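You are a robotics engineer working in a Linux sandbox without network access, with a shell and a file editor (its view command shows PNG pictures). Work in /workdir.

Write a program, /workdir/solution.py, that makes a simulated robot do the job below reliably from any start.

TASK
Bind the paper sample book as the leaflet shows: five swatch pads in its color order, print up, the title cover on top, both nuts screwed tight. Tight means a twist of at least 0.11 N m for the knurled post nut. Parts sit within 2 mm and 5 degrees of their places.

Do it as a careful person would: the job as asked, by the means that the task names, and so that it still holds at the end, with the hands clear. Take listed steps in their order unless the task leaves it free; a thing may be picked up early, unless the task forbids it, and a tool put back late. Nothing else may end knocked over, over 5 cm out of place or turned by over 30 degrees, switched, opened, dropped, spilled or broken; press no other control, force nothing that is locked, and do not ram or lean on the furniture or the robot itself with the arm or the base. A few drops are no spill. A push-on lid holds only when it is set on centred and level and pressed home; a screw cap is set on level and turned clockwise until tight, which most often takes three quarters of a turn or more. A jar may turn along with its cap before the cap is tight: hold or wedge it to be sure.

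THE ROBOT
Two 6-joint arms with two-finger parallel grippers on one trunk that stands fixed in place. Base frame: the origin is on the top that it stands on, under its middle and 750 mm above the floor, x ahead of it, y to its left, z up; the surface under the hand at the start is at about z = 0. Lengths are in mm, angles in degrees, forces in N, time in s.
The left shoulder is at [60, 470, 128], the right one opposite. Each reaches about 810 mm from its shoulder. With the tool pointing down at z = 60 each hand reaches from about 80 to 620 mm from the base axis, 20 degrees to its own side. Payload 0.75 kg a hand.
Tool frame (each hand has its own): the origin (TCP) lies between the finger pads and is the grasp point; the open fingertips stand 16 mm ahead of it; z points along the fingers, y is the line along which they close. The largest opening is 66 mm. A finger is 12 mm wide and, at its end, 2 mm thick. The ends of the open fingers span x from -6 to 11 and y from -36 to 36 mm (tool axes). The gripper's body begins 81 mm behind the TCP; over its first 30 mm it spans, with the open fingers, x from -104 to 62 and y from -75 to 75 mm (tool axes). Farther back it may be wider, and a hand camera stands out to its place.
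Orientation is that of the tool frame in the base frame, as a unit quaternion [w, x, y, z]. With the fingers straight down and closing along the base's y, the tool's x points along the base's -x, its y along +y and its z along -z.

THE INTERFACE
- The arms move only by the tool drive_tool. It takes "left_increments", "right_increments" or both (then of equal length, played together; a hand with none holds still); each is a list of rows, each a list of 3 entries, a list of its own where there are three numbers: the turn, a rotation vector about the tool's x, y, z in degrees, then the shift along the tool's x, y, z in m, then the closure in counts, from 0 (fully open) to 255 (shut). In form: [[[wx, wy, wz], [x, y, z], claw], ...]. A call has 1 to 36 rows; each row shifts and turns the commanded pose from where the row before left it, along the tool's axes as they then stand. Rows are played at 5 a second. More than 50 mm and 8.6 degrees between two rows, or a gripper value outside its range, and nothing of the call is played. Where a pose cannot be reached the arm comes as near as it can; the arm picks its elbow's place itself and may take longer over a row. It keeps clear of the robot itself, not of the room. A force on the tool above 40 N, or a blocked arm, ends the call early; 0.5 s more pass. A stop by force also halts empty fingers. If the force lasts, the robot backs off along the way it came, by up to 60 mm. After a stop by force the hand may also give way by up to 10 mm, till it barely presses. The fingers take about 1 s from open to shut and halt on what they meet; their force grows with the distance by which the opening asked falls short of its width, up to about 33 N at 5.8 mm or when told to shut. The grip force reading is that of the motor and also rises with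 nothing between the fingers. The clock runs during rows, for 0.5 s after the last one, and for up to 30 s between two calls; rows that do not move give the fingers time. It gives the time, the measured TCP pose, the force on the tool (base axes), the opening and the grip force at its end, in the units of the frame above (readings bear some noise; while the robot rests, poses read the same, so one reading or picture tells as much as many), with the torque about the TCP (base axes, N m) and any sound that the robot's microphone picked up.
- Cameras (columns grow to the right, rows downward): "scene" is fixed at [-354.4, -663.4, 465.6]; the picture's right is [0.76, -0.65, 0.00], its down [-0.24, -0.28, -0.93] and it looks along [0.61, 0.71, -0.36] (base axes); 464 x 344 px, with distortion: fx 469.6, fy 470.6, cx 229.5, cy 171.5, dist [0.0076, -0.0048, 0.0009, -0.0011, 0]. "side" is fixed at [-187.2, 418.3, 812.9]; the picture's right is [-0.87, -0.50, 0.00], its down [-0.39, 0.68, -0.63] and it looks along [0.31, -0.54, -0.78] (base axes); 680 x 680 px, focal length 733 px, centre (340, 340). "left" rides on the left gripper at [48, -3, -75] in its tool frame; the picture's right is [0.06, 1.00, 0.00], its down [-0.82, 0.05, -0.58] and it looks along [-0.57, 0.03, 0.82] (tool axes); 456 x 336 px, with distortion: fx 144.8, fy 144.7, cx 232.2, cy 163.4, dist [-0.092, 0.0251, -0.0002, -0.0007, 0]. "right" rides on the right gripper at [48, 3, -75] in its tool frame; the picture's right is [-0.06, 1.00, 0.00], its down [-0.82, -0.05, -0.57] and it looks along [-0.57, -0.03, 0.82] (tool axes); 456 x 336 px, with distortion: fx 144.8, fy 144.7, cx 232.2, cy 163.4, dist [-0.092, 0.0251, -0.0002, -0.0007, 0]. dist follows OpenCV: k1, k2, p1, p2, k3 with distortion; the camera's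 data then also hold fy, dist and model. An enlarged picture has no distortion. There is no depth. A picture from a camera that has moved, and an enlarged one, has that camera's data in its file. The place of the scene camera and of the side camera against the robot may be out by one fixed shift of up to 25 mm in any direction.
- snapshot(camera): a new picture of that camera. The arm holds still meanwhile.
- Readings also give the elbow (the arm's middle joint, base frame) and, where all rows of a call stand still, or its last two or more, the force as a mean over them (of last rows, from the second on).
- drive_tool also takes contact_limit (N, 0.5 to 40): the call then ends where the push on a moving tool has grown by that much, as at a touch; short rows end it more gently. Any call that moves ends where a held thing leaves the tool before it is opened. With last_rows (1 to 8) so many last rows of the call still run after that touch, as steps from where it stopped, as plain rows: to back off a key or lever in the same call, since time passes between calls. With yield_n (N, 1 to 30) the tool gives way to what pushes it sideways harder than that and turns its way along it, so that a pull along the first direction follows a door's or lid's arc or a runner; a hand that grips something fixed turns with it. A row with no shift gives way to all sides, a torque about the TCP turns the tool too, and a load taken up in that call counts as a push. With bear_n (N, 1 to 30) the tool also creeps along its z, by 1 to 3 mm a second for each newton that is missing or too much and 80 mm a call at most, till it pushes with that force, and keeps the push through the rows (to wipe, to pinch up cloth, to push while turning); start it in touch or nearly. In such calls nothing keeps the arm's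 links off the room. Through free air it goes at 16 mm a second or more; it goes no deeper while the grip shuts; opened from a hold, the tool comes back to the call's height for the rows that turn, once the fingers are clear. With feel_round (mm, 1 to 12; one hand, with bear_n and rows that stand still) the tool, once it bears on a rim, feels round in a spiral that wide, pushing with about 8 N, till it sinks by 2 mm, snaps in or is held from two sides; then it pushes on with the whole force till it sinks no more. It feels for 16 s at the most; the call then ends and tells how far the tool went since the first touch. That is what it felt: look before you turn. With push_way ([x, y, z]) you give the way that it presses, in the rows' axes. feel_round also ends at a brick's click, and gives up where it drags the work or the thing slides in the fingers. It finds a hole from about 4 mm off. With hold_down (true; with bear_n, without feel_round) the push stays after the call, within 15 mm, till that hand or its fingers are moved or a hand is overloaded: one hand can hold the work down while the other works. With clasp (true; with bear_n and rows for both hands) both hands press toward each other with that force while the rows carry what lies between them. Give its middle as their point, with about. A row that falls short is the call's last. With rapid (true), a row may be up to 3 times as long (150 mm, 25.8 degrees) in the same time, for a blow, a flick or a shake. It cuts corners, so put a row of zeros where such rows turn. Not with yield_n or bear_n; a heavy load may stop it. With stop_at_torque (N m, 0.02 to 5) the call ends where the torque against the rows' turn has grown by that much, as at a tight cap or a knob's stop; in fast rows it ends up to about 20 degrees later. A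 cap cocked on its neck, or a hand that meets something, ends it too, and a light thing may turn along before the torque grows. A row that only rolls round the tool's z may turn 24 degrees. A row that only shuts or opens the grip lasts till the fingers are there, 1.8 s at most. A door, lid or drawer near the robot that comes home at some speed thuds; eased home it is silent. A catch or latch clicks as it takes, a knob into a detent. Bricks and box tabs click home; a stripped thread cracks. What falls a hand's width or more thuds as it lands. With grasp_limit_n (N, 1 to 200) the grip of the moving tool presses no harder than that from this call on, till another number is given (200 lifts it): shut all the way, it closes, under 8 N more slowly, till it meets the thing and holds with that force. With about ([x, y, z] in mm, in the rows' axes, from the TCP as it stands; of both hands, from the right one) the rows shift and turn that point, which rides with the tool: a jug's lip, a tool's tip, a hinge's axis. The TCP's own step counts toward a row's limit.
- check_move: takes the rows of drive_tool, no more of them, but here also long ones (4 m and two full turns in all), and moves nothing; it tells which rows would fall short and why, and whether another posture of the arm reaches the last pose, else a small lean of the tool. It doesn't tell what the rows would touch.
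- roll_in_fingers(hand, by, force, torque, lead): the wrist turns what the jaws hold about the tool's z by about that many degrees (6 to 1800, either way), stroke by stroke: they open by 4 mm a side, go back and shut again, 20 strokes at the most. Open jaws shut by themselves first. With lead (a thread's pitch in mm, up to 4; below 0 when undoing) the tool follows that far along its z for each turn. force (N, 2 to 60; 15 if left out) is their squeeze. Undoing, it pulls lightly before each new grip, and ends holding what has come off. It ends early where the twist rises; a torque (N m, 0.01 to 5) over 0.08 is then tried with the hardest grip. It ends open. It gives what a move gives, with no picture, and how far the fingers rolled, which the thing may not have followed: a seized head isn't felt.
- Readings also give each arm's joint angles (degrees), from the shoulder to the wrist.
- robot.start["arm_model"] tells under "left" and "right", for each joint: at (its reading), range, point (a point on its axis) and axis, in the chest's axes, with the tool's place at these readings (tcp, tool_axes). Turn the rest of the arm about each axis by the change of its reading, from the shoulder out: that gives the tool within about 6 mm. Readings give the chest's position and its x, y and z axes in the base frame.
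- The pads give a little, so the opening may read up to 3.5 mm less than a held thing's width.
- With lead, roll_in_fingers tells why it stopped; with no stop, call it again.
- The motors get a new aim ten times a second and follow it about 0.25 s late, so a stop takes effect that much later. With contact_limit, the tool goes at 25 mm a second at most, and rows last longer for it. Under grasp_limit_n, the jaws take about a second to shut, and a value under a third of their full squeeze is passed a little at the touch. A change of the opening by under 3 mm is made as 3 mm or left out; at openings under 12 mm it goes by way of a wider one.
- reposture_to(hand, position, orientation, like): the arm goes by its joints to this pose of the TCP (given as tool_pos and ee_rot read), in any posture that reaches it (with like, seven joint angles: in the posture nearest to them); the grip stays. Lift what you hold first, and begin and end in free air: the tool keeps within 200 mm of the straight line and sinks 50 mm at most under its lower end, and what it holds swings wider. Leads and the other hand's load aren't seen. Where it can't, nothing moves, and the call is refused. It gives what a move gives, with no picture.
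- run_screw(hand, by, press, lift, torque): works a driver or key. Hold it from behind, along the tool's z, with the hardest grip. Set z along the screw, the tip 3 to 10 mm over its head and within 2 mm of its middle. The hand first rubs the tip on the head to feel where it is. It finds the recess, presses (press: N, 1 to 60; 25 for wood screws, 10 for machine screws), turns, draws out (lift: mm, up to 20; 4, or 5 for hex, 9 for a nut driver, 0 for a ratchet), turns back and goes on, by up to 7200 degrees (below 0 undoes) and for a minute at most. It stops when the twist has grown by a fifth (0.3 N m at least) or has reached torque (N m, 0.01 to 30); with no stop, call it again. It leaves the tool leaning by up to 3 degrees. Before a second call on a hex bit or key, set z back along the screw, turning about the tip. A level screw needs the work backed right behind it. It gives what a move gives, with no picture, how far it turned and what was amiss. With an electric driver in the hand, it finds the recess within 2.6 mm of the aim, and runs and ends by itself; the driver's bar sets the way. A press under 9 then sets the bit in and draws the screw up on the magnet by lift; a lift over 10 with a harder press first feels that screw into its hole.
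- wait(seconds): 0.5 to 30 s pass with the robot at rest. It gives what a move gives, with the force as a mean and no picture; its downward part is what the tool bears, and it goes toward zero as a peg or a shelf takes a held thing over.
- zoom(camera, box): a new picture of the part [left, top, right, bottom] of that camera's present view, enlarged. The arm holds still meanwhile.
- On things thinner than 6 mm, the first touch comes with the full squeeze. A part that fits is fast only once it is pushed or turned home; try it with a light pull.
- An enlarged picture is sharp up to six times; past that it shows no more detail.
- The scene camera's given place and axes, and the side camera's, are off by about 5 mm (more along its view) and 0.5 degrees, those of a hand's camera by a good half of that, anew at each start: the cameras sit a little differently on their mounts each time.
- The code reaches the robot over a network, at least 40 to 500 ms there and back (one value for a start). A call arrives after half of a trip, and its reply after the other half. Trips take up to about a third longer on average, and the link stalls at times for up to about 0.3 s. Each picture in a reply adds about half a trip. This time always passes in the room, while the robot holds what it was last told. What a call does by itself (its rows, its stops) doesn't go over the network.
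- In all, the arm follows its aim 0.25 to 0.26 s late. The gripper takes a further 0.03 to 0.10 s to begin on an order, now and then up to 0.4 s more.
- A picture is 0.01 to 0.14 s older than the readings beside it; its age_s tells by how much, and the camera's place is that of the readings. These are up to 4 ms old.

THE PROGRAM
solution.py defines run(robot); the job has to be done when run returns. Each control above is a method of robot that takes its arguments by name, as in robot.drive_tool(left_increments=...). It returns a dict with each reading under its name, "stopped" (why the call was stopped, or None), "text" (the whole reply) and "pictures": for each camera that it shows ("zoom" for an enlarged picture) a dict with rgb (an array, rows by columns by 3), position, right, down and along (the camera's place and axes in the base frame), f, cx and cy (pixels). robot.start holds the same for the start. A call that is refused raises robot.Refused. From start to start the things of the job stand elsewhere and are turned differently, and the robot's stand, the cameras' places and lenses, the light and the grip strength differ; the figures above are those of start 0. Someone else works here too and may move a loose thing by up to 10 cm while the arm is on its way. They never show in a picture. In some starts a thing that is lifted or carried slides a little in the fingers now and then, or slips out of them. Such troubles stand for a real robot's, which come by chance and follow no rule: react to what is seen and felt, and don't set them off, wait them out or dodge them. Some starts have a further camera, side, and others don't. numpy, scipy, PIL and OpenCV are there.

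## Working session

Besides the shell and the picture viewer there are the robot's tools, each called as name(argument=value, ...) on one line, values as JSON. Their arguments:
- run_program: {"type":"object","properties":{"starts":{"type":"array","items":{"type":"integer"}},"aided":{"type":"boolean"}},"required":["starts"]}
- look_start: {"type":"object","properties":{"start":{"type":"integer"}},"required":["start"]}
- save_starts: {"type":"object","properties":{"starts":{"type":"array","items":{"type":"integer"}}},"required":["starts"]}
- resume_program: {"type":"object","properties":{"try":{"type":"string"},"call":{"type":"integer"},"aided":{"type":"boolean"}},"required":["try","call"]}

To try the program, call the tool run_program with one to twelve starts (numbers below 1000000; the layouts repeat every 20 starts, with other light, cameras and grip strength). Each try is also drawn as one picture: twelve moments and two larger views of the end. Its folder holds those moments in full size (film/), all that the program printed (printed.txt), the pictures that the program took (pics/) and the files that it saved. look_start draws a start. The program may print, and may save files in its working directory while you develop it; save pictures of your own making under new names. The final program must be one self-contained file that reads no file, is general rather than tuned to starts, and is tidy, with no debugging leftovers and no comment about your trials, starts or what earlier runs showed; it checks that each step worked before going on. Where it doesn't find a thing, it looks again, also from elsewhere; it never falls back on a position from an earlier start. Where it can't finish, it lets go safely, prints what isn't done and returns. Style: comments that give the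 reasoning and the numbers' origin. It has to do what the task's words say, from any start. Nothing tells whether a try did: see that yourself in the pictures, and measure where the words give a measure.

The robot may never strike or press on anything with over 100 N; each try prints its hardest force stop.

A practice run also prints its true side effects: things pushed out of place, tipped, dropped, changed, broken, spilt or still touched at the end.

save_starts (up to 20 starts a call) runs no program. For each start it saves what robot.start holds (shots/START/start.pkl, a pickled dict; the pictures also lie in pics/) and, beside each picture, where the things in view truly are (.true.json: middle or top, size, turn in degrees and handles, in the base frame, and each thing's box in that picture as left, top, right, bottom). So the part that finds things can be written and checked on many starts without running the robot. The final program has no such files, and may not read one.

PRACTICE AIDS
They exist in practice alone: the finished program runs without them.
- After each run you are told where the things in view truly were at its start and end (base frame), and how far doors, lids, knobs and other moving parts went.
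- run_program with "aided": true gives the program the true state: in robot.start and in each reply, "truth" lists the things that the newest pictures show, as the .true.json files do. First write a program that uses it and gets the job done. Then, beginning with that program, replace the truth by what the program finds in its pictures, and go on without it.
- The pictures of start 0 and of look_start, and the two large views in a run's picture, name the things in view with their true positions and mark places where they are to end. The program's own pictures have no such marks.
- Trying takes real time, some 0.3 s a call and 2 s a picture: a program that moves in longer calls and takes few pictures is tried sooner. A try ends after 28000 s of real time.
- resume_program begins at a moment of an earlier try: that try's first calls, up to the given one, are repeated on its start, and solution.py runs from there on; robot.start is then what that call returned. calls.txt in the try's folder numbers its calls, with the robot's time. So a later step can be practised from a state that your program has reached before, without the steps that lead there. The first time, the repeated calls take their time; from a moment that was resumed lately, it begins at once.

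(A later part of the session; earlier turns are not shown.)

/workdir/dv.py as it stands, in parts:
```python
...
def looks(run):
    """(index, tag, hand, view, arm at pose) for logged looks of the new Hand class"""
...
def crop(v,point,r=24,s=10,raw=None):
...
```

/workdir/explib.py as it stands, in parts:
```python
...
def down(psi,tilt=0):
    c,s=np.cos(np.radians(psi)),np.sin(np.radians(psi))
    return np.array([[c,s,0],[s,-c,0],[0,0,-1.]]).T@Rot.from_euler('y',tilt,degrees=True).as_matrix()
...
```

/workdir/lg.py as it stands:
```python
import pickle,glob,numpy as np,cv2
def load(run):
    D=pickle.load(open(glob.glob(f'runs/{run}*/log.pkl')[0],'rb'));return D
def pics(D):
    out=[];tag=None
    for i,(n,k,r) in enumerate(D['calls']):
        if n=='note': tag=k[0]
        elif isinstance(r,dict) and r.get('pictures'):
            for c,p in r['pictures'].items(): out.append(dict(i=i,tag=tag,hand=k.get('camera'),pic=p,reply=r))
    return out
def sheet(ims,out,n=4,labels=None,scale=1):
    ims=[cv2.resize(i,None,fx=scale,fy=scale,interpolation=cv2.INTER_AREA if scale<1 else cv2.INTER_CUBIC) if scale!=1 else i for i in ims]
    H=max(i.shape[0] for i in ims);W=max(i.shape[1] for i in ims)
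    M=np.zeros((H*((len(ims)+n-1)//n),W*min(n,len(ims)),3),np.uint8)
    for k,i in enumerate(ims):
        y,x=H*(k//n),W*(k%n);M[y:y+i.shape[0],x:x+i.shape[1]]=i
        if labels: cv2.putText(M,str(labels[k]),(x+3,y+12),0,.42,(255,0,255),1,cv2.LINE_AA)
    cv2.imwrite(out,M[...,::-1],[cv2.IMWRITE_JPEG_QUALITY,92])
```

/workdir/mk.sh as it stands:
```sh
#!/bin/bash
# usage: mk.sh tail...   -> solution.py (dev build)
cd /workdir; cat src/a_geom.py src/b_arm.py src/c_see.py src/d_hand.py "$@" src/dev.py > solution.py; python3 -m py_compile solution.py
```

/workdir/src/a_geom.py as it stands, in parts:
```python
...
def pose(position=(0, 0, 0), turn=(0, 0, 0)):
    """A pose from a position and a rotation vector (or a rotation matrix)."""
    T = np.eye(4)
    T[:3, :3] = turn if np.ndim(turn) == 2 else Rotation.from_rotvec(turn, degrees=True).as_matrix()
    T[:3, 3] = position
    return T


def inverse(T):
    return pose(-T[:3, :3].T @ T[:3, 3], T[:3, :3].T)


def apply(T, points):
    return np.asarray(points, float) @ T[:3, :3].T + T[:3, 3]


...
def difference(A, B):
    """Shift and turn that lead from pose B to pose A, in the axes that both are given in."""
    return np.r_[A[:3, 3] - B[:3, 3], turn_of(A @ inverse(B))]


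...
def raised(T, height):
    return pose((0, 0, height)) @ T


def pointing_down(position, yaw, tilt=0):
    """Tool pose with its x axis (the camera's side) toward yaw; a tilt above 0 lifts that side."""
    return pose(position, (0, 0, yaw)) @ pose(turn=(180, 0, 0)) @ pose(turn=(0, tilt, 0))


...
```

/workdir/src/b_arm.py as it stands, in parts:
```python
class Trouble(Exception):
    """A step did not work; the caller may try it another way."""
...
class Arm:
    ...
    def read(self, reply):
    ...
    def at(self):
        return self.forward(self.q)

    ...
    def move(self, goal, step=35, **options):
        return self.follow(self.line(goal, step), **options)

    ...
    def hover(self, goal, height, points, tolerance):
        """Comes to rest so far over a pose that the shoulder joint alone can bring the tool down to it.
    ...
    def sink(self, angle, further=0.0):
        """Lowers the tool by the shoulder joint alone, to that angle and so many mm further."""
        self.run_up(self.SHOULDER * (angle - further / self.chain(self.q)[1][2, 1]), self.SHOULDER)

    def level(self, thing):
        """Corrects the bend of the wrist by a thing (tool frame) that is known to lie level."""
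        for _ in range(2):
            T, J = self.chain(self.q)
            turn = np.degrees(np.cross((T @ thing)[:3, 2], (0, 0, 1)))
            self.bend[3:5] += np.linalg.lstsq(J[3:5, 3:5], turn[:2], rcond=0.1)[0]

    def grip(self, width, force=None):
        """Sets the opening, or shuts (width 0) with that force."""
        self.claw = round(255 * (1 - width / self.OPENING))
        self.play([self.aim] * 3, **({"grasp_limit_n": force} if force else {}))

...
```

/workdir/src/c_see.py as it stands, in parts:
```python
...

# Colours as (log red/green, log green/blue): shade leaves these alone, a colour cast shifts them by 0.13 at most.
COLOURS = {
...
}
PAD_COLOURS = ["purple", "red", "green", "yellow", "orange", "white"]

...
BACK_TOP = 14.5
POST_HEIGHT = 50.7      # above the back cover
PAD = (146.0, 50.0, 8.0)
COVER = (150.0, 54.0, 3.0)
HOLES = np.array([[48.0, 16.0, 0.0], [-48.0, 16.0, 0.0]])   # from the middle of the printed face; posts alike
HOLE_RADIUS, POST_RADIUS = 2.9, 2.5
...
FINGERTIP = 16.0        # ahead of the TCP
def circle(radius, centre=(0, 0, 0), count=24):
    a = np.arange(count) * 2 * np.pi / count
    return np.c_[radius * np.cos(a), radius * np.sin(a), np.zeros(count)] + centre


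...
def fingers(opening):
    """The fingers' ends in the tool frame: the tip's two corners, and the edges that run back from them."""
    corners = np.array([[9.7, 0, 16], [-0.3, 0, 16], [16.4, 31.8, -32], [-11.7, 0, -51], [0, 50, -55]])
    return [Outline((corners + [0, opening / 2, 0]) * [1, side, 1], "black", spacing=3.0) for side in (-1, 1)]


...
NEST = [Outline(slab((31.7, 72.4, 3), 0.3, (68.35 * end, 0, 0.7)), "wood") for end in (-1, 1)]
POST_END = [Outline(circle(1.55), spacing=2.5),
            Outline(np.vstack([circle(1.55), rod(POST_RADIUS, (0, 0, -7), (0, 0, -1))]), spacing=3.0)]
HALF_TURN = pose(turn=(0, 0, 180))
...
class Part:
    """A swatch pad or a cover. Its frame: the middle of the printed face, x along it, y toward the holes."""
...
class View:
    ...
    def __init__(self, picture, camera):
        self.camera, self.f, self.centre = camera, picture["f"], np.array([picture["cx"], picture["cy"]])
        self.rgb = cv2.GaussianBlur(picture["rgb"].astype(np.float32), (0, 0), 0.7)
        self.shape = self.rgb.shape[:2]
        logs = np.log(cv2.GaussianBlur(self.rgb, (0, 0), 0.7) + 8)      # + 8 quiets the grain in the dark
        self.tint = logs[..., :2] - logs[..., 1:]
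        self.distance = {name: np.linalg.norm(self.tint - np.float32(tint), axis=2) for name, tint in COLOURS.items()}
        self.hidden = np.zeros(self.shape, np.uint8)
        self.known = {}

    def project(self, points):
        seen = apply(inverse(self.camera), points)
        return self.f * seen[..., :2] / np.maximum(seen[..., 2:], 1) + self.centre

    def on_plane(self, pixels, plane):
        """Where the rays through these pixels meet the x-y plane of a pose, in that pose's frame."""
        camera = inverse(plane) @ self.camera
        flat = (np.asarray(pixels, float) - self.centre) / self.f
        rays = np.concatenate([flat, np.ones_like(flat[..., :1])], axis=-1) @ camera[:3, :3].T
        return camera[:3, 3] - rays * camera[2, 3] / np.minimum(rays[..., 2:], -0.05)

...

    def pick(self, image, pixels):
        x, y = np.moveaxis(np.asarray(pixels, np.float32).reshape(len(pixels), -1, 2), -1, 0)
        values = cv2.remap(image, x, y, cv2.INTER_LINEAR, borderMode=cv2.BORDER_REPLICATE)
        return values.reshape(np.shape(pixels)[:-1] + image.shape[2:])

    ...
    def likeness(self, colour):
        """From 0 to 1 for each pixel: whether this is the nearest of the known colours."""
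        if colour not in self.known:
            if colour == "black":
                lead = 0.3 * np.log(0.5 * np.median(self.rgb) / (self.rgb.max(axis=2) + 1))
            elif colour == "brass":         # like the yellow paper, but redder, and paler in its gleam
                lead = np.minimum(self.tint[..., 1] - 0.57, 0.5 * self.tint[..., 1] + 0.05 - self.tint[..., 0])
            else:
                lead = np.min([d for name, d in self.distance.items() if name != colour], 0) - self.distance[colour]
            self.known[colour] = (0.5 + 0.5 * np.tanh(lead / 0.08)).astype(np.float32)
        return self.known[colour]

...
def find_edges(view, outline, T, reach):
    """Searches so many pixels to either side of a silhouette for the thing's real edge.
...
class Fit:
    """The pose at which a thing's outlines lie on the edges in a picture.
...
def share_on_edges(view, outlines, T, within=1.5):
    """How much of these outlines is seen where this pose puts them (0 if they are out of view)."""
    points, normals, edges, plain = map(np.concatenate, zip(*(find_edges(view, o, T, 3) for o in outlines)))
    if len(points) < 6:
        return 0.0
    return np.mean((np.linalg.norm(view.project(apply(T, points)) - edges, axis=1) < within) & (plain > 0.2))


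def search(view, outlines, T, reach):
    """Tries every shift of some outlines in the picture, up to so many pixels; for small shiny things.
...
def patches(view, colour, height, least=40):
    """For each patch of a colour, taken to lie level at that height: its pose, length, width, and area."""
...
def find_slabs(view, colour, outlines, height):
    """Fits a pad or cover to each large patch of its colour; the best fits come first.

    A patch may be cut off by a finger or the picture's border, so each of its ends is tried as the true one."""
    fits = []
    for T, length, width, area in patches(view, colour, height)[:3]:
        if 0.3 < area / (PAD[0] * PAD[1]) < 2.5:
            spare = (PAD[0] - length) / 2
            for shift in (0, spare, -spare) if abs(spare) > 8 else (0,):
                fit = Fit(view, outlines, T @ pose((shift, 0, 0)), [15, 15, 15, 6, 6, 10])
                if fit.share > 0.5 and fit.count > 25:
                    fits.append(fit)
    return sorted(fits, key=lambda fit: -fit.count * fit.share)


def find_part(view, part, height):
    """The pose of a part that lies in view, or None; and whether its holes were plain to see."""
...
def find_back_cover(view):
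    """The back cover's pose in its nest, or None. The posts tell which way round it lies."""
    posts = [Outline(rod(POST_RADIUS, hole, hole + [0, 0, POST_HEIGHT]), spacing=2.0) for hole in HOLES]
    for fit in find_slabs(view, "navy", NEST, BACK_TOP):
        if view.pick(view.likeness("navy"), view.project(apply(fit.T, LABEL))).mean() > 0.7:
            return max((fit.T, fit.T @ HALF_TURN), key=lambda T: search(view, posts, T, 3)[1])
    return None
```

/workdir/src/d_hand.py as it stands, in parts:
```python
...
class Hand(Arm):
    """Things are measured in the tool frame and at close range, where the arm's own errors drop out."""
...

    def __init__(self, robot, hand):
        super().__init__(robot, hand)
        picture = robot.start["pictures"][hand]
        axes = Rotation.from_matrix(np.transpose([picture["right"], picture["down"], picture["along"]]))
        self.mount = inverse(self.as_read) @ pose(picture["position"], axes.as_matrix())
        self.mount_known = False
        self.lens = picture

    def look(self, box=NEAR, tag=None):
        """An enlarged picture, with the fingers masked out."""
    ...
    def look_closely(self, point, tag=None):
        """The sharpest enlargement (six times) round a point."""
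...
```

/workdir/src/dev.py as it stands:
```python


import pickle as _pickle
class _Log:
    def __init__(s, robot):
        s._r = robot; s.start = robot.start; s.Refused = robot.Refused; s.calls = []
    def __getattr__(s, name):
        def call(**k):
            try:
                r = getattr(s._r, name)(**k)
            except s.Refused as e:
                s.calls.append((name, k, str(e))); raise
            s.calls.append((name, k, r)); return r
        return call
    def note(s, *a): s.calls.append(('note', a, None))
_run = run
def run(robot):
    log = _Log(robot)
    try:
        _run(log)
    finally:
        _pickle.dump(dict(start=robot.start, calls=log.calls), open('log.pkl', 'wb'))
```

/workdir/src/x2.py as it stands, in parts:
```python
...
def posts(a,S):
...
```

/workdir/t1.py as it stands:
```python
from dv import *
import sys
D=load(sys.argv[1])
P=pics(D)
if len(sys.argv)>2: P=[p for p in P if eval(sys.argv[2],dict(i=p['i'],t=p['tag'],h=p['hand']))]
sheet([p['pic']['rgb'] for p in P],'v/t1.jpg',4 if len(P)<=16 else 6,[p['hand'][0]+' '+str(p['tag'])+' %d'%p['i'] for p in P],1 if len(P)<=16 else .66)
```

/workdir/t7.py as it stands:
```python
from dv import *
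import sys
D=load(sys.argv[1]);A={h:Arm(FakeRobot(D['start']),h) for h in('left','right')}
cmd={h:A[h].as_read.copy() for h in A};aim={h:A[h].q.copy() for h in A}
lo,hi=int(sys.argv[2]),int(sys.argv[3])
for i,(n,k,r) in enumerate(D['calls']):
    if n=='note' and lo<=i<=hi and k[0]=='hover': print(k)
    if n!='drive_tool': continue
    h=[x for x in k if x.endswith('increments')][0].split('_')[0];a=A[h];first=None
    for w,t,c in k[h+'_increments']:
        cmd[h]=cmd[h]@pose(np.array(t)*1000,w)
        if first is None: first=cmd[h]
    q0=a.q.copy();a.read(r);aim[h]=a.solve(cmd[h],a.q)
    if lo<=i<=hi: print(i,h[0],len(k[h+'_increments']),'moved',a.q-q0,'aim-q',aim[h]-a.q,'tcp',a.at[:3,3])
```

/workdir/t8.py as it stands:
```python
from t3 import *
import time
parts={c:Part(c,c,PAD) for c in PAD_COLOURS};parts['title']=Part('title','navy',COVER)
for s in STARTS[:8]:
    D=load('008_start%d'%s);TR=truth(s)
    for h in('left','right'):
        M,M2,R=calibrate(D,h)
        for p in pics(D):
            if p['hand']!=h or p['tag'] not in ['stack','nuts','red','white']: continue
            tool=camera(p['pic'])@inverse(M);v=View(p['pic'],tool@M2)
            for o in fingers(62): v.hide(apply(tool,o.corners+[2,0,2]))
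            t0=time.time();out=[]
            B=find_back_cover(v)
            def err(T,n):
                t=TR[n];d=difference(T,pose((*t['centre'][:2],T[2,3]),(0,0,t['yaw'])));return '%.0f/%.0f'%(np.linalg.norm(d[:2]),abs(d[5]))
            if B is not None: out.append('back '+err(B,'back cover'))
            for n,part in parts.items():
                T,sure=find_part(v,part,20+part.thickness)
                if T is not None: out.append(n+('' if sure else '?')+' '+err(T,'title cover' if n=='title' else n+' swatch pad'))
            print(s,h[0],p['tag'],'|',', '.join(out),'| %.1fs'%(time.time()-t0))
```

View /workdir/v/t1.jpg

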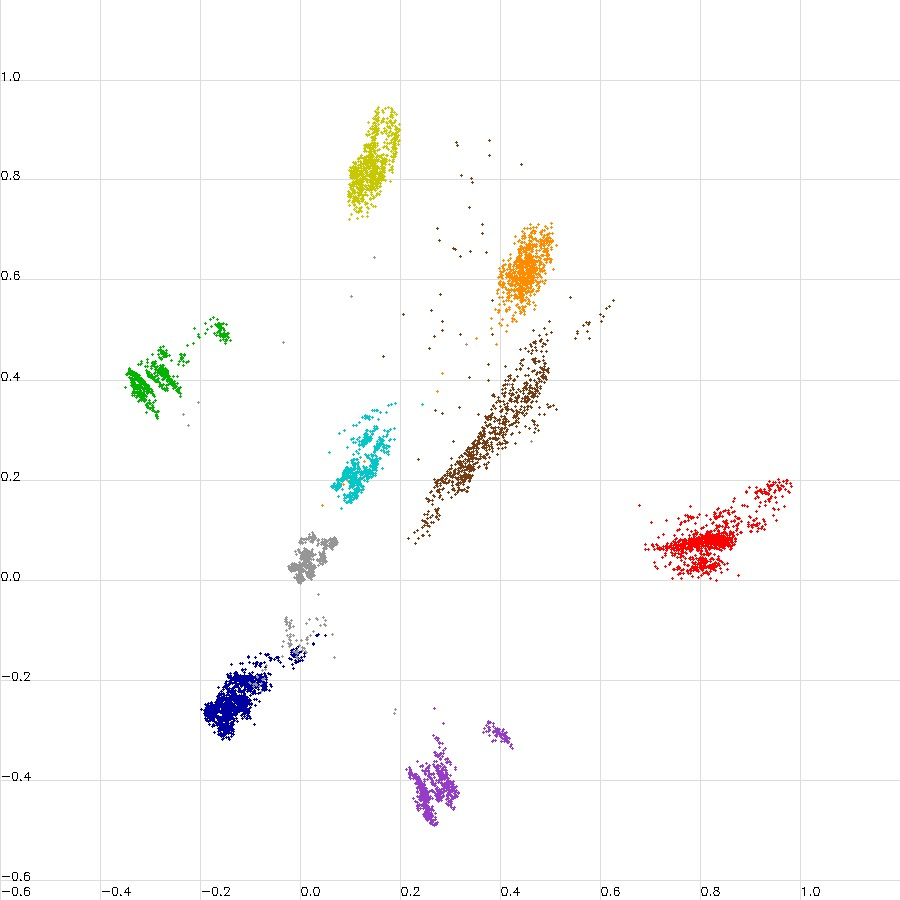

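```bash
cd /workdir && python3 - <<'E'
s=open('src/c_see.py').read()
i=s.index('# Colours as');j=s.index('PAD_COLOURS')
s=s[:i]+'''# Colours as (log red/green, log green/blue), which shade leaves alone: each in cool light, and in sunshine.
COLOURS = {
    "purple": ((0.24, -0.44), (0.41, -0.30)), "red": ((0.75, 0.05), (0.97, 0.19)),
    "green": ((-0.31, 0.38), (-0.15, 0.51)), "yellow": ((0.12, 0.77), (0.25, 0.94)),
    "orange": ((0.42, 0.57), (0.58, 0.76)), "white": ((-0.01, 0.03), (0.06, 0.09)),
    "navy": ((-0.15, -0.27), (0.0, -0.12)), "wood": ((0.25, 0.11), (0.52, 0.43)),
    "board": ((0.09, 0.19), (0.21, 0.35)), "table": ((0.03, 0.35), (0.19, 0.52)),
}
'''+s[j:]
s=s.replace('''        self.distance = {name: np.linalg.norm(self.tint - np.float32(tint), axis=2) for name, tint in COLOURS.items()}
''','''        self.distance = {}
        for name, ends in COLOURS.items():
            cool, warm = np.float32(ends)
            warmth = np.clip((self.tint - cool) @ (warm - cool) / np.sum((warm - cool) ** 2), 0, 1)
            self.distance[name] = np.linalg.norm(self.tint - cool - warmth[..., None] * (warm - cool), axis=2)
''')
s=s.replace("np.tanh(lead / 0.08)","np.tanh(lead / 0.06)")
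s=s.replace('''                if fit.share > 0.5 and fit.count > 25:''','''                if fit.share > 0.45 and fit.count > 25 and abs(fit.T[2, 3] - height) < 30:''')
open('src/c_see.py','w').write(s)
E
python3 t8.py
```

```text
101 l red | purple 1/1, red 1/1, green? 45/1 | 0.1s
101 l stack | back 1/1, title? 45/1 | 0.1s
101 r white | yellow 8/0, orange 8/0, white 8/0 | 0.1s
101 r stack | back 8/1, title? 46/0 | 0.2s
101 r nuts | back 23/1, yellow 15/1, orange 34/0, title 29/1 | 0.1s
105 l red | purple 9/2, red 8/2, green 12/2 | 0.1s
105 l stack | back 9/3, title? 48/177 | 0.1s
105 r white | yellow 11/3, orange 3/3, white 6/3 | 0.1s
105 r stack | back 7/3, title? 47/3 | 0.1s
105 r nuts | back 12/2, green 12/3, yellow? 20/2, white? 22/1, title 10/3 | 0.1s
107 l red | purple 1/2, red 2/2, green? 47/2 | 0.1s
107 l stack | back 3/2, title? 46/2 | 0.1s
107 r white | back 17/3, yellow? 36/172, orange 1/4, white 6/4 | 0.3s
107 r stack | back 9/4, title 44/4 | 0.2s
107 r nuts | back 5/4, green 8/4, yellow? 20/176, white? 225/5, title 2/4 | 0.4s
110 l red | purple? 45/176, red 6/4, green? 9/4 | 0.2s
110 l stack | back 7/5, title? 44/9 | 0.2s
110 r white | yellow 4/0, orange 5/0, white 5/0 | 0.2s
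110 r stack | back 7/0, title? 47/0 | 0.2s
110 r nuts | back 12/2, red? 9/1, green? 20/179, yellow? 12/1, white? 252/178, title 12/1 | 0.6s
111 l red | purple 10/1, red 9/1, green 7/1 | 0.1s
111 l stack | back 12/0, title 11/0 | 0.2s
111 r white | back 22/3, yellow? 40/7, orange 5/3, white 8/3 | 0.2s
111 r stack | back 10/2, white? 201/3 | 0.1s
111 r nuts | back 15/2, red 15/2, green 21/179, yellow? 21/2, white 229/171 | 0.1s
112 l red | purple 3/4, red 2/4, green? 45/176 | 0.1s
112 l stack | back 2/4, title? 45/4 | 0.1s
112 r white | yellow 2/1, orange 1/1, white 2/1 | 0.2s
112 r stack | back 3/1, title? 47/180 | 0.2s
112 r nuts | back 2/0, green 4/2, yellow? 2/179, orange? 4/178, white? 253/1, title 3/0 | 0.3s
116 l red | back 8/2, purple 13/1, red 8/0, green? 45/179 | 0.4s
116 l stack | back 10/0, white? 288/3, title? 43/1 | 0.2s
116 r white | yellow 3/3, orange 10/3, white 7/3 | 0.2s
116 r stack | back 10/3, title? 53/2 | 0.1s
116 r nuts | back 17/2, yellow 16/3, white? 276/178, title 21/3 | 0.1s
117 l red | back 11/3, purple 4/3, red 7/3, green? 44/177 | 0.1s
117 l stack | back 7/3, title? 42/1 | 0.1s
117 r white | back 18/4, yellow 20/4, orange? 51/176, white 16/4 | 0.1s
117 r stack | back 18/3, white? 212/7 | 0.1s
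117 r nuts | back 27/2, red? 31/177, green? 20/177, yellow 33/2, white? 229/174, title 24/3 | 0.1s
```

```bash
cd /workdir && cat > src/e_book.py <<'E'


# ---------------------------------------------------------------- the book

class Book:
    """The back cover and what lies on it. Its frame is the back cover's, like that of a part."""

    def __init__(self, sighting):
        self.parts, self.sighting = [], sighting
        self.measured = {}      # for each hand: the pose as that hand finds it, and the hand's bend there

    @property
    def height(self):
        return sum(part.thickness for part in self.parts)

    def pose_for(self, hand):
        if hand not in self.measured:
            return self.sighting
        T, bend = self.measured[hand]
        hand.bend = bend.copy()
        return T

    def grasp(self, hand):
        """The tool's pose in a part's frame: across its middle, the camera toward the arm's own side.

        The fingertips reach 8 mm down: to the underside of a pad, and 3 mm short of the board for the
        thin cover. The fingers' middle is 2.5 mm off the TCP."""
        toward_arm = self.sighting[:3, 0] @ (hand.shoulder - self.sighting[:3, 3]) > 0
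        return pose((0, 0, FINGERTIP - 8), (0, 0, 0 if toward_arm else 180)) @ pose((-2.5, 0, 0), (180, 0, 0))

    def look_at(self, hand):
        """Brings the empty hand to where it will hold the next part over the posts, and looks down."""
        for extra in (0,) if hand in self.measured else (35, 0):
            T = self.pose_for(hand)
            hand.travel(T @ pose((0, 0, POST_HEIGHT + 17 + extra)) @ self.grasp(hand))
            view = hand.look(tag='stack')
            if hand not in self.measured:
                self.sight(hand, view)
        return view

    def sight(self, hand, view):
        if self.parts:
            top = self.parts[-1]
            fits = find_slabs(view, top.colour, top.body, BACK_TOP + self.height)
            seen = [T @ pose((0, 0, -self.height)) for fit in fits[:1] for T in (fit.T, fit.T @ HALF_TURN)]
        else:
            seen = [find_back_cover(view)]
        for T in seen:
            if T is not None and T[:3, 0] @ self.sighting[:3, 0] > 0:
                self.measured[hand] = hand.levelled(T), hand.bend.copy()
                return
        raise Trouble("the book is not where it was seen")

    def measure(self, hand, view):
        """Finds the book's pose anew: height and lean from its top, place and heading from the posts' tips."""
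        outlines, top = self.parts[-1].body if self.parts else NEST, pose((0, 0, self.height))
        fit = Fit(view, outlines, self.pose_for(hand) @ top, [5, 5, 3, 2, 2, 3])
        if fit.share < 0.5:
            raise Trouble("the top of the book does not look as it should")
        ends = hand.levelled(fit.T) @ pose((0, 0, POST_HEIGHT - self.height))
        tips = np.array([self.find_tip(hand, ends, hole) for hole in HOLES])
        # The tips are 96 mm apart; that tells how far along their lines of sight they lie.
        camera = apply(inverse(ends), (hand.at @ hand.mount)[:3, 3])
        tips = camera + (tips - camera) * 96 / np.linalg.norm(tips[0] - tips[1])
        x, y, _ = tips[0] - tips[1]
        change = pose(tips.mean(axis=0), (0, 0, np.degrees(np.arctan2(y, x)))) @ pose(-HOLES.mean(axis=0))
        P('  book', fit.share, difference(change, np.eye(4)), hand.bend[3:5])  #DEV
        if np.abs(difference(change, np.eye(4))).max() > 3:
            raise Trouble("the posts do not stand where the top of the book puts them")
        self.measured[hand] = ends @ change @ pose((0, 0, -POST_HEIGHT)), hand.bend.copy()

    @staticmethod
    def find_tip(hand, ends, hole):
        view = hand.look_closely(apply(ends, hole), 'post')
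        shift, score = search(view, POST_END, ends @ pose(hole), 26)
        if score < 0.35:
            raise Trouble("a post's tip is not to be seen")
        return view.on_plane(view.project(apply(ends, hole)) + shift, ends)

    def tip_through_hole(self, hand, part, held, T):
        """How far the near post truly is from where pose T has it; the load bends the wrist by 0.7 mm or so."""
        hole = max(HOLES, key=lambda hole: apply(held, hole)[0])
        view = hand.look_closely(apply(hand.at @ held, hole), 'through')
        for depth in (0, part.thickness):       # only what shows through both ends of the hole counts
            view.hide_all_but(apply(hand.at @ held, circle(HOLE_RADIUS - 0.35, hole - [0, 0, depth])))
        tip = T @ pose(hole + [0, 0, POST_HEIGHT])
        shift, score = search(view, POST_END, tip, 16)
        off = tip[:3, :3] @ view.on_plane(view.project(tip[:3, 3]) + shift, tip)
        hand.note('model', pose(off) @ T, hand.at @ held, int(hole[0] < 0), part.thickness)  #DEV
        P('  through', score, off)  #DEV
        return off if score > 0.1 else np.zeros(3)

    def thread(self, hand, part, held):
        """Sets a held part on both posts. Returns its pose in the fingers."""
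        T, mouths = self.pose_for(hand), HOLES - [0, 0, part.thickness]
        on_tips = pose((0, 0, POST_HEIGHT + part.thickness))
        hand.travel(raised(T @ on_tips @ inverse(held), 25))
        for _ in range(2):
            held = hand.holding(part, held)
            # The chamfer takes a hole that is up to 1.4 mm off.
            hand.hover(T @ on_tips @ inverse(held), 5, apply(held, mouths), 1.0)
            held = hand.holding(part, held)
            T = pose(self.tip_through_hole(hand, part, held, T)) @ T
            hand.sink(hand.hover(T @ on_tips @ inverse(held), 5, apply(held, mouths), 0.45), 8)
            held = hand.holding(part, held)
            depths = POST_HEIGHT - apply(inverse(T) @ hand.at @ held, mouths)[:, 2]
            P('  sunk', depths, difference(inverse(T) @ hand.at @ held, on_tips))  #DEV
            if depths.min() > 2.5:
                self.measured[hand] = T, hand.bend.copy()
                return held
            hand.move(raised(hand.at, 20))
        raise Trouble("the holes of the %s missed the posts" % part.name)

    def lower(self, hand, part, held):
        T = self.pose_for(hand)
        if MODE != 'early':  #DEV
            hand.move(T @ pose((0, 0, self.height + part.thickness + 1)) @ inverse(held), step=6)
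            held = hand.holding(part, held)
            P('  down', difference(inverse(T) @ hand.at @ held, pose((0, 0, self.height + part.thickness))), hand.force)  #DEV
        hand.grip(hand.OPENING)

    def seat(self, hand, part):
        """Checks that a part lies flat on the one below; where it hangs on the posts, pushes it down."""
        place = pose((0, 0, self.height + part.thickness))
        for _ in range(4):
            view = self.look_at(hand)
            T = self.pose_for(hand)
            fits = [Fit(view, part.body, T @ raised(place, gap), [2, 2, 10, 4, 4, 1])
                    for gap in np.arange(0, POST_HEIGHT - self.height, 10)]
            fit = max(fits, key=lambda fit: fit.share)
            off = apply(inverse(T @ place) @ fit.T, HOLES) - HOLES
            P('  seat', fit.share, off.ravel(), difference(fit.T, T @ place)[3:])  #DEV
            if fit.share < 0.6 or np.abs(off[:, :2]).max() > 5:
                raise Trouble("the %s is not on the posts" % part.name)
            if off[:, 2].max() < 2:
                self.parts.append(part)
                return self.measure(hand, view)
            # A push between the posts, nearer to the higher end, lets a wedged part go.
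            spot = T @ place @ pose((np.clip(6 * (off[0, 2] - off[1, 2]), -22, 22), HOLES[0, 1] - 2, 0))
            press = spot @ pose((0, 0, FINGERTIP), self.grasp(hand)[:3, :3]) @ pose((-4.7, 0, 0))
            hand.travel(raised(press, POST_HEIGHT + 10 - place[2, 3]))
            hand.grip(0)
            hand.move(raised(press, -8), step=8)
            P('  pressed', difference(hand.at, press), hand.force)  #DEV
            hand.move(raised(press, POST_HEIGHT + 10 - place[2, 3]), step=15)
            hand.grip(hand.OPENING)
        raise Trouble("the %s hangs on the posts" % part.name)
E
python3 - <<'E'
s=open('/workdir/src/c_see.py').read()
s=s.replace('''    def pick(self''','''    def hide_all_but(self, points):
        window = np.ones_like(self.hidden)
        cv2.fillConvexPoly(window, cv2.convexHull(np.round(self.project(points)).astype(np.int32)), 0)
        self.hidden |= window

    def pick(self''')
open('/workdir/src/c_see.py','w').write(s)
s=open('/workdir/src/d_hand.py').read()
s+='''
    def levelled(self, T):
        """Takes a measured thing to lie level, which shows the wrist's bend; gives the thing's pose anew."""
        thing = inverse(self.at) @ T
        self.level(thing)
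        return self.at @ thing

    def holding(self, part, guess):
        """The pose of a part in the fingers (tool frame); it may have slid or pivoted since the guess."""
        if self.width > part.size[1] - 4:
            view = self.look(tag='held')
            for slid in ((0, 0), (8, 0), (-8, 0), (0, 12), (0, -12), (0, 25), (0, -25)):
                start = self.at @ pose((slid[0], 0, 0)) @ guess @ pose(turn=(0, slid[1], 0))
                fit = Fit(view, part.body, start, [5, 2, 4, 2, 6, 2])
                fit = Fit(view, part.body + part.holes, fit.T, [3] * 6, (7, 4, 2.5, 2.5))
                if fit.share > 0.7 and share_on_edges(view, part.holes, fit.T) > 0.4:
                    P('    held', fit.share, difference(inverse(self.at) @ fit.T, guess), self.width)  #DEV
                    return inverse(self.at) @ fit.T
        raise Trouble("the %s is not in the fingers" % part.name)

    def travel(self, goal):
        """Goes to a pose; further sideways only at a height where the fingers and their load clear the posts."""
        here = self.at
        way = difference(goal, here)
        if np.linalg.norm(way[:2]) > 12 or abs(way[5]) > 10:
            if here[2, 3] < self.CLEAR - 12:
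                self.move(raised(here, self.CLEAR - here[2, 3]), step=20)
            if goal[2, 3] < self.CLEAR - 12:
                self.move(raised(goal, self.CLEAR - goal[2, 3]))
        self.move(goal, step=35 if self.at[2, 3] > 150 or np.linalg.norm(way[:2]) > 12 else 15)

    def park(self):
        self.travel(pointing_down((270, 270 * self.side, 230), 90 * self.side))
'''
s=s.replace('''    def __init__(self, robot, hand):
        super''','''    CLEAR = 115.0                   # the TCP's height: posts 65, fingertips 16, sag and a pivoted load 34

    def __init__(self, robot, hand):
        super''')
open('/workdir/src/d_hand.py','w').write(s)
E
cat > src/x4.py <<'E'
MODE='early';FORCE=12
def pick(hand,part,T,G):
    for k in range(5):
        hand.travel(raised(T@G,52))
        view=hand.look(tag='part')
        new,sure=find_part(view,part,T[2,3])
        if new is None: raise Trouble('lost')
        if sure: new=hand.levelled(Fit(view,part.body+part.holes,new,[3]*6,(4,2.5,2.5)).T)
        d=difference(new,T);T=new;P('  part',d,sure)
        if sure and np.linalg.norm(d[:2])<14 and abs(d[5])<10: break
    hand.sink(hand.hover(T@G,14,np.array([[48.,0,0],[-48,0,0]]),1.5))
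    hand.grip(0,FORCE);held=inverse(hand.at)@T;P('  grip',difference(hand.at,T@G),hand.reply[hand.hand+'_grip_force'],hand.width)
    hand.move(raised(hand.at,hand.CLEAR-hand.at[2,3]),step=15)
    return held
def run(robot):
    H={h:Hand(robot,h) for h in('left','right')}
    truth={t['name']:t for t in robot.start['truth']}
    def tp(n,z=None):
        t=truth[n];return pose((*t['centre'][:2],z or t['foot_top_z'][1]),(0,0,t['yaw']))
    for a in H.values(): a.park();a.look(tag='survey')
    book=Book(tp('back cover',15));last=None
    for name,h in(('purple','left'),('green','left'),('yellow','right'),('orange','right'),('red','left'),('title','right' if book.sighting[1,3]<-15 else 'left')):
        a=H[h];P(name,a.reply['clock'])
        if last is not a:
            if last: last.park()
            book.measure(a,book.look_at(a))
        last=a
        part=Part(name,'navy',COVER) if name=='title' else Part(name,name,PAD)
        held=pick(a,part,tp('title cover' if name=='title' else name+' swatch pad'),book.grasp(a))
        held=book.thread(a,part,held)
        book.lower(a,part,held)
        book.seat(a,part)
    a.park()
E
cat >> src/dev.py <<'E'
np.set_printoptions(suppress=True,linewidth=200)
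_out=[]
def P(*a): _out.append(' '.join(str(np.round(x,2) if isinstance(x,(np.ndarray,float,np.floating)) else x) for x in a))
E
python3 - <<'E'
s=open('/workdir/src/dev.py').read()
s=s.replace("    def note(s, *a): s.calls.append(('note', a, None))","    def note(s, *a):\n        s.calls.append(('note', a, None))\n        if a[0]=='hover': P('    hover',*a[1:])")
s=s.replace("    finally:\n","    finally:\n        open('trace.txt','w').write('\\n'.join(_out)+'\\n')\n")
s=s.replace("def P(*a): _out.append(' '.join(","def P(*a): _out.append('%4d '%len(_calls)+' '.join(").replace("s.calls = []","s.calls = _calls").replace("import pickle as _pickle","import pickle as _pickle\n_calls=[]")
open('/workdir/src/dev.py','w').write(s)
E
./mk.sh src/e_book.py src/x4.py
```

```text
(no output)
```

run_program(starts=[5], aided=true)

```text
start 5: the program crashed; ended at 275 s after 129 calls; force stops 0; side effects: none; picture: runs/012_start5/film.png
truly, at the start (base frame, mm): purple swatch pad middle [322.0, 190.0, 24.0], turned -87.0 degrees; green swatch pad middle [152.0, 181.0, 24.0], turned -87.0 degrees; yellow swatch pad middle [178.0, -269.0, 24.0], turned -87.0 degrees; orange swatch pad middle [348.0, -259.0, 24.0], turned 93.0 degrees; red swatch pad middle [237.0, 186.0, 24.0], turned 93.0 degrees; title cover middle [335.0, -34.0, 21.0], turned -87.0 degrees; knurled post nut middle [58.0, -139.0, 7.0], turned 139.0 degrees; knurled post nut middle [133.0, -164.0, 19.0], turned -37.0 degrees; white swatch pad middle [263.0, -264.0, 24.0], turned -87.0 degrees; leaflet middle [518.0, 11.0, 133.0], turned -90.0 degrees; sample book board middle [250.0, -39.0, 10.0], turned -87.0 degrees; back cover middle [225.0, -40.0, 38.0], turned -87.0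 degrees
truly, at the end (base frame, mm): purple swatch pad middle [225.0, -40.0, 19.0], turned -87.0 degrees; green swatch pad middle [152.0, 181.0, 24.0], turned -87.0 degrees; yellow swatch pad middle [178.0, -269.0, 24.0], turned -87.0 degrees; orange swatch pad middle [348.0, -259.0, 24.0], turned 93.0 degrees; red swatch pad middle [237.0, 186.0, 24.0], turned 93.0 degrees; title cover middle [335.0, -34.0, 21.0], turned -87.0 degrees; knurled post nut middle [58.0, -139.0, 7.0], turned 139.0 degrees; knurled post nut middle [133.0, -164.0, 19.0], turned -37.0 degrees; back cover middle [225.0, -41.0, 38.0], turned -87.0 degrees; sample book board middle [250.0, -39.0, 10.0], turned -87.0 degrees; white swatch pad middle [263.0, -264.0, 24.0], turned -87.0 degrees; leaflet middle [518.0, 11.0, 133.0], turned -90.0 degrees
Traceback (most recent call last):
  File "solution.py", line 853, in run
    _run(log)
    ~~~~^^^^^
  File "solution.py", line 829, in run
    book.seat(a,part)
    ~~~~~~~~~^^^^^^^^
  File "solution.py", line 797, in seat
    raise Trouble("the %s hangs on the posts" % part.name)
<run_path>.Trouble: the purple hangs on the posts
```

```bash
cd /workdir && cat runs/012_start5/trace.txt; python3 t1.py 012 "i>50"
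```

```text
   8 purple 6.0
  20   book 0.7 [-0.11  0.    0.39  0.    0.    0.13] [-1.97  1.49]
  26   part [-3.37 -2.23  1.99 -0.    0.   -2.85] True
  31     hover 3 0.78 -1.49
  33   grip [-2.74  1.53 -1.19  0.11  0.42  0.11] 9.1 49.4
  38     held 0.99 [ 0.75 -2.94 -0.07  0.02 -0.24 -0.46] 49.4
  45     hover 5 0.84 -0.33
  48     held 0.95 [-0.04 -0.1  -0.1  -0.77 -0.09 -0.01] 49.4
  51   through 0.28 [-0.06 -0.25 -0.  ]
  76     hover 23 0.7 -0.81
  80     held 0.99 [-0.25  0.04 -0.17 -0.19  4.54 -0.14] 49.4
  80   sunk [7.63 0.08] [ 0.21 -1.35 -3.93  0.16  4.51  0.33]
  84     held 1.0 [ 0.01  0.04  0.    0.26 -0.26 -0.03] 49.4
  90     hover 4 0.47 -1.31
  93     held 1.0 [ 0.   -0.08 -0.09 -0.57 -0.07  0.06] 49.4
  96   through 0.25 [0.23 1.17 0.  ]
 100     hover 3 0.44 -0.52
 104     held 0.99 [-0.02  0.06 -0.    0.46 -0.3   0.05] 49.4
 104   sunk [7.2  6.91] [-0.7  -1.25 -6.81 -0.89  0.17  0.01]
 109   seat 0.95 [-0.19 -1.64 41.15 -0.19 -1.31 40.72] [-0.23 -5.5  -0.18]
 114   pressed [ 1.24 -0.36 -1.   -0.15 -0.27  0.17] [ 1.5 -3.5 16.4]
 122   seat 0.91 [ 1.47 -0.94  0.3   1.52 -0.91  3.37] [ 1.83  0.55 -0.01]
 127   pressed [ 0.76 -1.26 -1.1   0.18 -0.22  0.22] [ 2.2 -2.1 14.6]
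 135   seat 0.91 [ 1.58 -0.97  0.45  1.63 -0.95  3.65] [ 1.91  0.47 -0.01]
 140   pressed [ 0.76 -1.05 -1.2  -0.07 -0.3   0.21] [ 1.2 -2.  14. ]
 148   seat 0.91 [ 1.74 -0.91  0.43  1.79 -1.13  3.68] [1.94 0.23 0.14]
 153   pressed [ 1.36  0.48 -1.    0.34 -0.05  0.38] [ 1.7 -0.1 16.9]
```

View /workdir/v/t1.jpg

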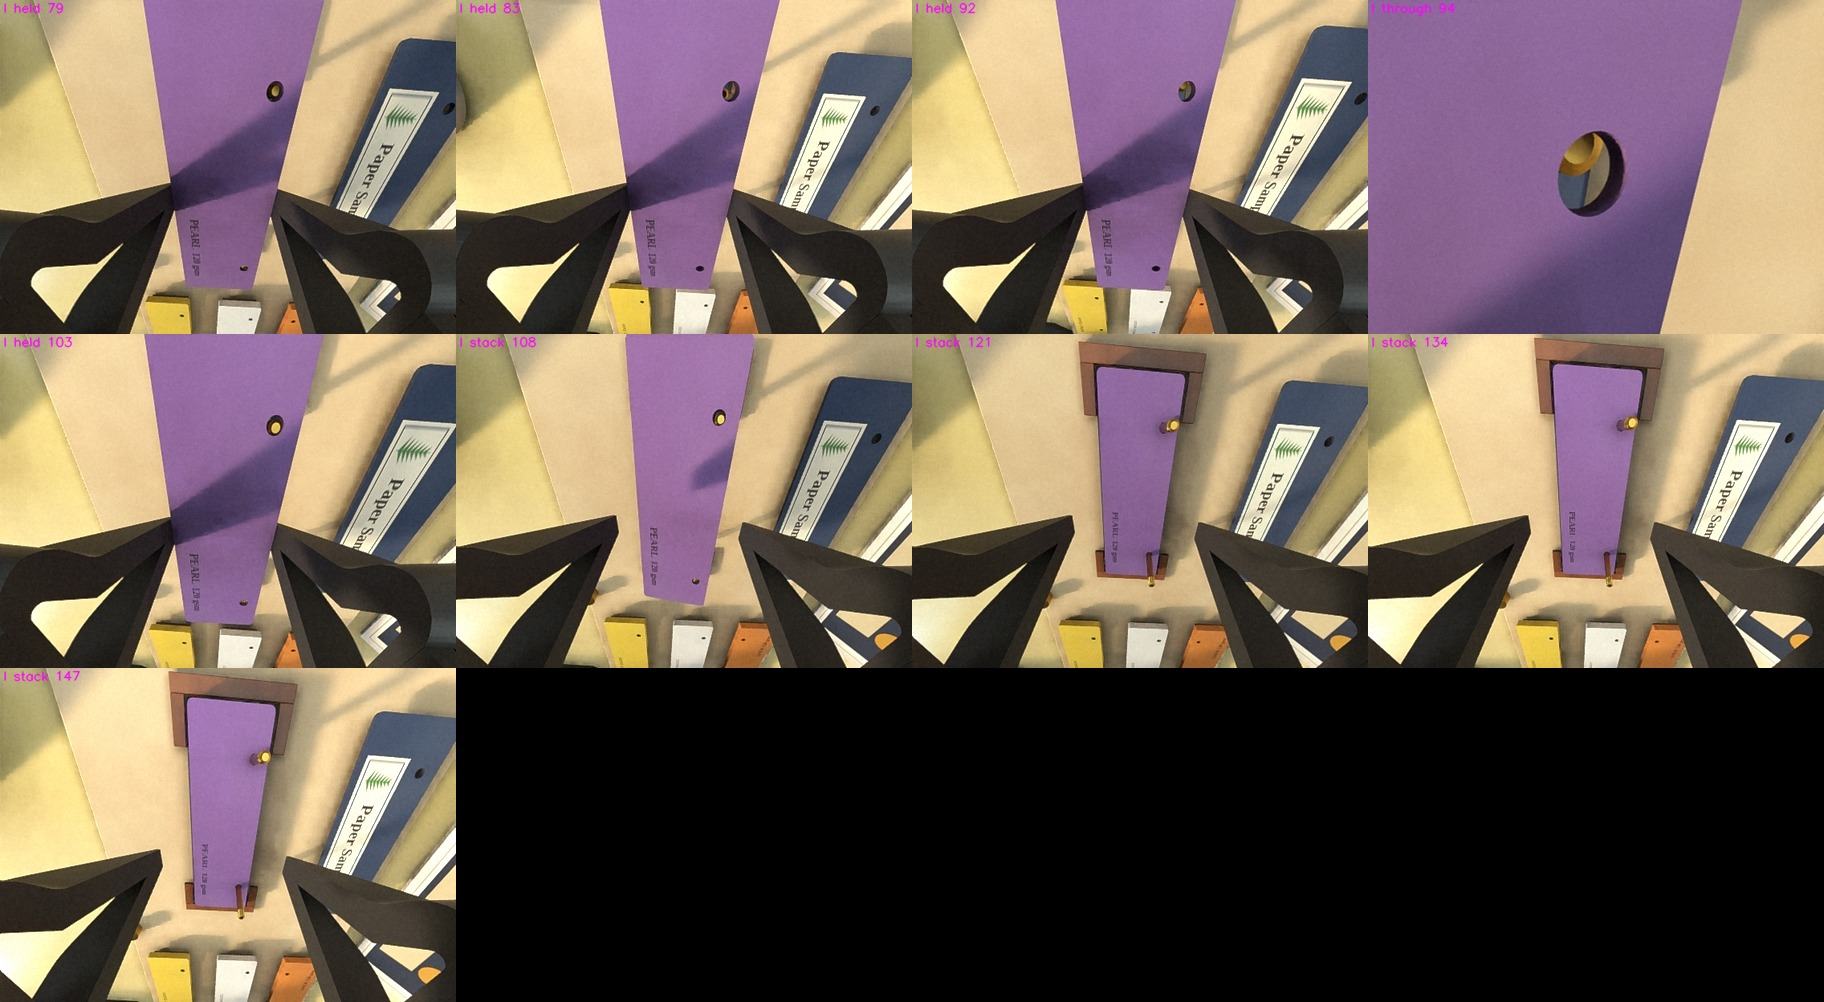

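```bash
cd /workdir && python3 t7.py 012 26 32; python3 t7.py 012 50 78 | cut -c1-125; python3 t7.py 012 96 102; cat > t5.py <<'E'
from dv import *
L=looks('012');v=L[134]['v'];pad=Part('p','purple',PAD)
T=patches(v,'purple',22.5)[0][0];f=Fit(v,pad.body,T,[2,2,10,4,4,1]);print(f.share,difference(f.T,T))
p,n,e,pl=find_edges(v,pad.body[0],f.T,2.5)
ims=[]
for x in(-66,0,66):
    im,put=crop(v,apply(f.T,[x,0,0]),50,6,L[134]['pic']['rgb']);put(pad.body,f.T);ims.append(im)
    u=np.round(v.project(apply(f.T,[x,0,0])))
    for w in e: cv2.circle(im,tuple(np.round((w-u+50+.5)*6-.5).astype(int).tolist()),2,(255,0,0),-1)
sheet(ims,'v/t1.jpg',3)
E
python3 t5.py
```

```text
26 l 5 moved [ 0.87  0.8   3.58 -0.14 -7.   -1.74] aim-q [-0.06  0.86  0.23 -0.02 -0.12 -0.79] tcp [320.2 183.3  62.1]
27 l 8 moved [-0.25  1.28  0.38 -0.06 -1.52 -0.83] aim-q [ 0.09  0.68  0.49  0.21 -0.26 -0.12] tcp [322.6 183.6  52. ]
28 l 8 moved [ 0.01 -0.06  0.34  0.58  0.28 -0.15] aim-q [ 0.09  0.74  0.15  0.24 -0.19  0.03] tcp [319.3 184.6  50.8]
29 l 8 moved [ 0.12 -0.28  0.19 -0.31 -0.71  0.28] aim-q [0.12 0.84 0.21 0.21 0.08 0.01] tcp [320.5 183.5  51.9]
('hover', 3, np.float64(0.7829058353220409), np.float64(-1.486524650458179))
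31 l 8 moved [ 0.01  1.96  0.24  0.39 -0.14 -0.  ] aim-q [ 0.1   1.02 -0.03 -0.18  0.22  0.01] tcp [317.  185.5  37.7]
32 l 3 moved [ 0.03  0.14 -0.02 -0.12  0.45  0.11] aim-q [ 0.07  0.88 -0.01 -0.05 -0.23 -0.09] tcp [315.9 186.8  36.8]
51 l 8 moved [-0.03  0.06  0.08 -0.    0.11  0.3 ] aim-q [-0.05  0.25  0.44  0.61 -0.3  -0.17] tcp [220.8 -45.4  88.1]
52 l 8 moved [ 0.    0.23 -0.02  0.05  0.14 -0.  ] aim-q [-0.05  0.01  0.46  0.56 -0.61 -0.17] tcp [220.4 -44.9  86. ]
53 l 8 moved [-0.48  0.12 -0.91  0.84  0.15 -0.88] aim-q [ 0.13  0.25  0.77  0.56 -0.16  0.21] tcp [222.9 -47.4  89.8]
54 l 8 moved [0.15 0.32 0.07 0.04 0.73 0.32] aim-q [-0.02 -0.07  0.7   0.84 -0.47 -0.1 ] tcp [220.4 -45.   86.4]
55 l 8 moved [-0.07  0.   -0.37 -0.15 -0.19 -0.05] aim-q [ 0.09 -0.09  1.16  0.72 -0.64  0.07] tcp [222.2 -46.7  88.3]
56 l 8 moved [ 0.04 -0.1   0.91  0.2   0.36  0.17] aim-q [ 0.05  0.01  0.25  0.66 -0.41 -0.1 ] tcp [219.6 -42.4  84.5]
57 l 8 moved [ 0.16 -0.37 -0.22 -0.31 -0.55  0.36] aim-q [-0.09  0.27  0.64  0.84 -0.51 -0.42] tcp [220.2 -45.4  89.1]
58 l 8 moved [-0.01  0.25  0.14 -0.2  -0.29  0.  ] aim-q [-0.08  0.02  0.5   0.72 -0.4  -0.43] tcp [221.  -45.4  86. ]
59 l 8 moved [-0.27 -0.39  0.03  0.53 -0.13 -0.65] aim-q [ 0.14  0.43  0.43  0.57 -0.1   0.1 ] tcp [221.9 -45.8  89.6]
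60 l 8 moved [ 0.15  0.33  0.2   0.1  -0.09  0.2 ] aim-q [-0.01  0.1   0.23  0.74 -0.01 -0.1 ] tcp [220.  -45.6  85.4]
61 l 8 moved [ 0.02 -0.06 -0.77 -0.42  0.52  0.19] aim-q [ 0.01  0.23  0.91  0.86 -0.42 -0.21] tcp [221.6 -46.5  89.9]
62 l 8 moved [ 0.01  0.29  0.12  0.46  0.52 -0.04] aim-q [-0.   -0.06  0.8   0.39 -0.64 -0.17] tcp [219.2 -44.7  86.6]
63 l 8 moved [-0.05 -0.36  0.06 -0.21 -0.62  0.13] aim-q [ 0.03  0.29  0.82  0.65 -0.43 -0.35] tcp [221.  -46.4  89.7]
64 l 8 moved [ 0.08  0.29  0.08 -0.05  0.3  -0.24] aim-q [-0.05 -0.01  0.74  0.65 -0.6  -0.18] tcp [219.9 -45.1  86.5]
65 l 8 moved [-0.16 -0.4   0.27 -0.05 -0.47 -0.09] aim-q [ 0.11  0.4   0.51  0.69 -0.29 -0.1 ] tcp [221.8 -45.4  88.9]
66 l 8 moved [ 0.03  0.39 -0.09  0.41  0.01  0.05] aim-q [ 0.08  0.01  0.6   0.47 -0.52 -0.15] tcp [220.2 -46.   85.8]
67 l 8 moved [ 0.05 -0.37  0.07 -0.41 -0.26 -0.23] aim-q [ 0.06  0.43  0.45  0.63 -0.01  0.1 ] tcp [221.4 -46.5  88.9]
68 l 8 moved [ 0.05  0.5  -0.13  0.2   0.55  0.03] aim-q [ 0.   -0.07  0.58  0.42 -0.69  0.14] tcp [219.7 -45.2  84.9]
69 l 8 moved [-0.03 -0.39 -0.12 -0.46 -0.41  0.11] aim-q [ 0.04  0.36  0.64  0.88 -0.13  0.1 ] tcp [222.2 -46.7  89.2]
70 l 8 moved [0.02 0.37 0.1  0.36 0.76 0.06] aim-q [ 0.02 -0.01  0.53  0.54 -0.77  0.03] tcp [219.8 -44.   85.2]
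71 l 8 moved [-0.11 -0.25  0.05 -0.1  -0.77 -0.12] aim-q [ 0.12  0.24  0.5   0.65 -0.16  0.18] tcp [222.  -46.1  87.3]
72 l 8 moved [ 0.13  0.14 -0.59 -0.11  0.49  0.24] aim-q [ 0.02  0.07  1.05  0.76 -0.55 -0.01] tcp [221.4 -46.9  89. ]
73 l 8 moved [0.07 0.15 0.39 0.31 0.59 0.11] aim-q [-0.05 -0.08  0.67  0.45 -0.65 -0.12] tcp [218.6 -43.9  85.6]
74 l 8 moved [-0.04 -0.45  0.24 -0.25 -1.07 -0.12] aim-q [-0.02  0.3   0.57  0.74 -0.2  -0.03] tcp [220.8 -46.4  88.6]
('hover', 23, np.float64(0.7036929956980466), np.float64(-0.811677281790324))
76 l 8 moved [ 0.04  0.58  0.64  0.11 -0.51  0.31] aim-q [-0.06  1.11 -0.07  0.63  0.32 -0.34] tcp [219.7 -45.4  79.8]
96 l 8 moved [ 0.28  0.11  0.24 -0.62  0.8   0.34] aim-q [-0.14  0.11  0.46  1.09 -0.66 -0.36] tcp [219.2 -41.7  85.1]
97 l 8 moved [-0.18 -0.31  0.15  1.51 -1.56 -0.3 ] aim-q [-0.21  0.28  0.52  0.47 -0.09 -0.44] tcp [217.7 -47.6  88. ]
98 l 8 moved [-0.47 -0.24  0.22 -0.27  0.48 -0.71] aim-q [ 0.1   0.43  0.35  0.44 -0.28  0.01] tcp [221.9 -43.7  88.8]
('hover', 3, np.float64(0.43979033223784914), np.float64(-0.5175860141732755))
100 l 8 moved [ 0.18  1.12  0.27 -0.08 -0.22  0.21] aim-q [-0.08  0.72  0.08  0.52 -0.06 -0.2 ] tcp [220.1 -42.9  76.9]
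0.9057971014492754 [-0.32  0.14  6.25  1.98  0.38  0.26]
```

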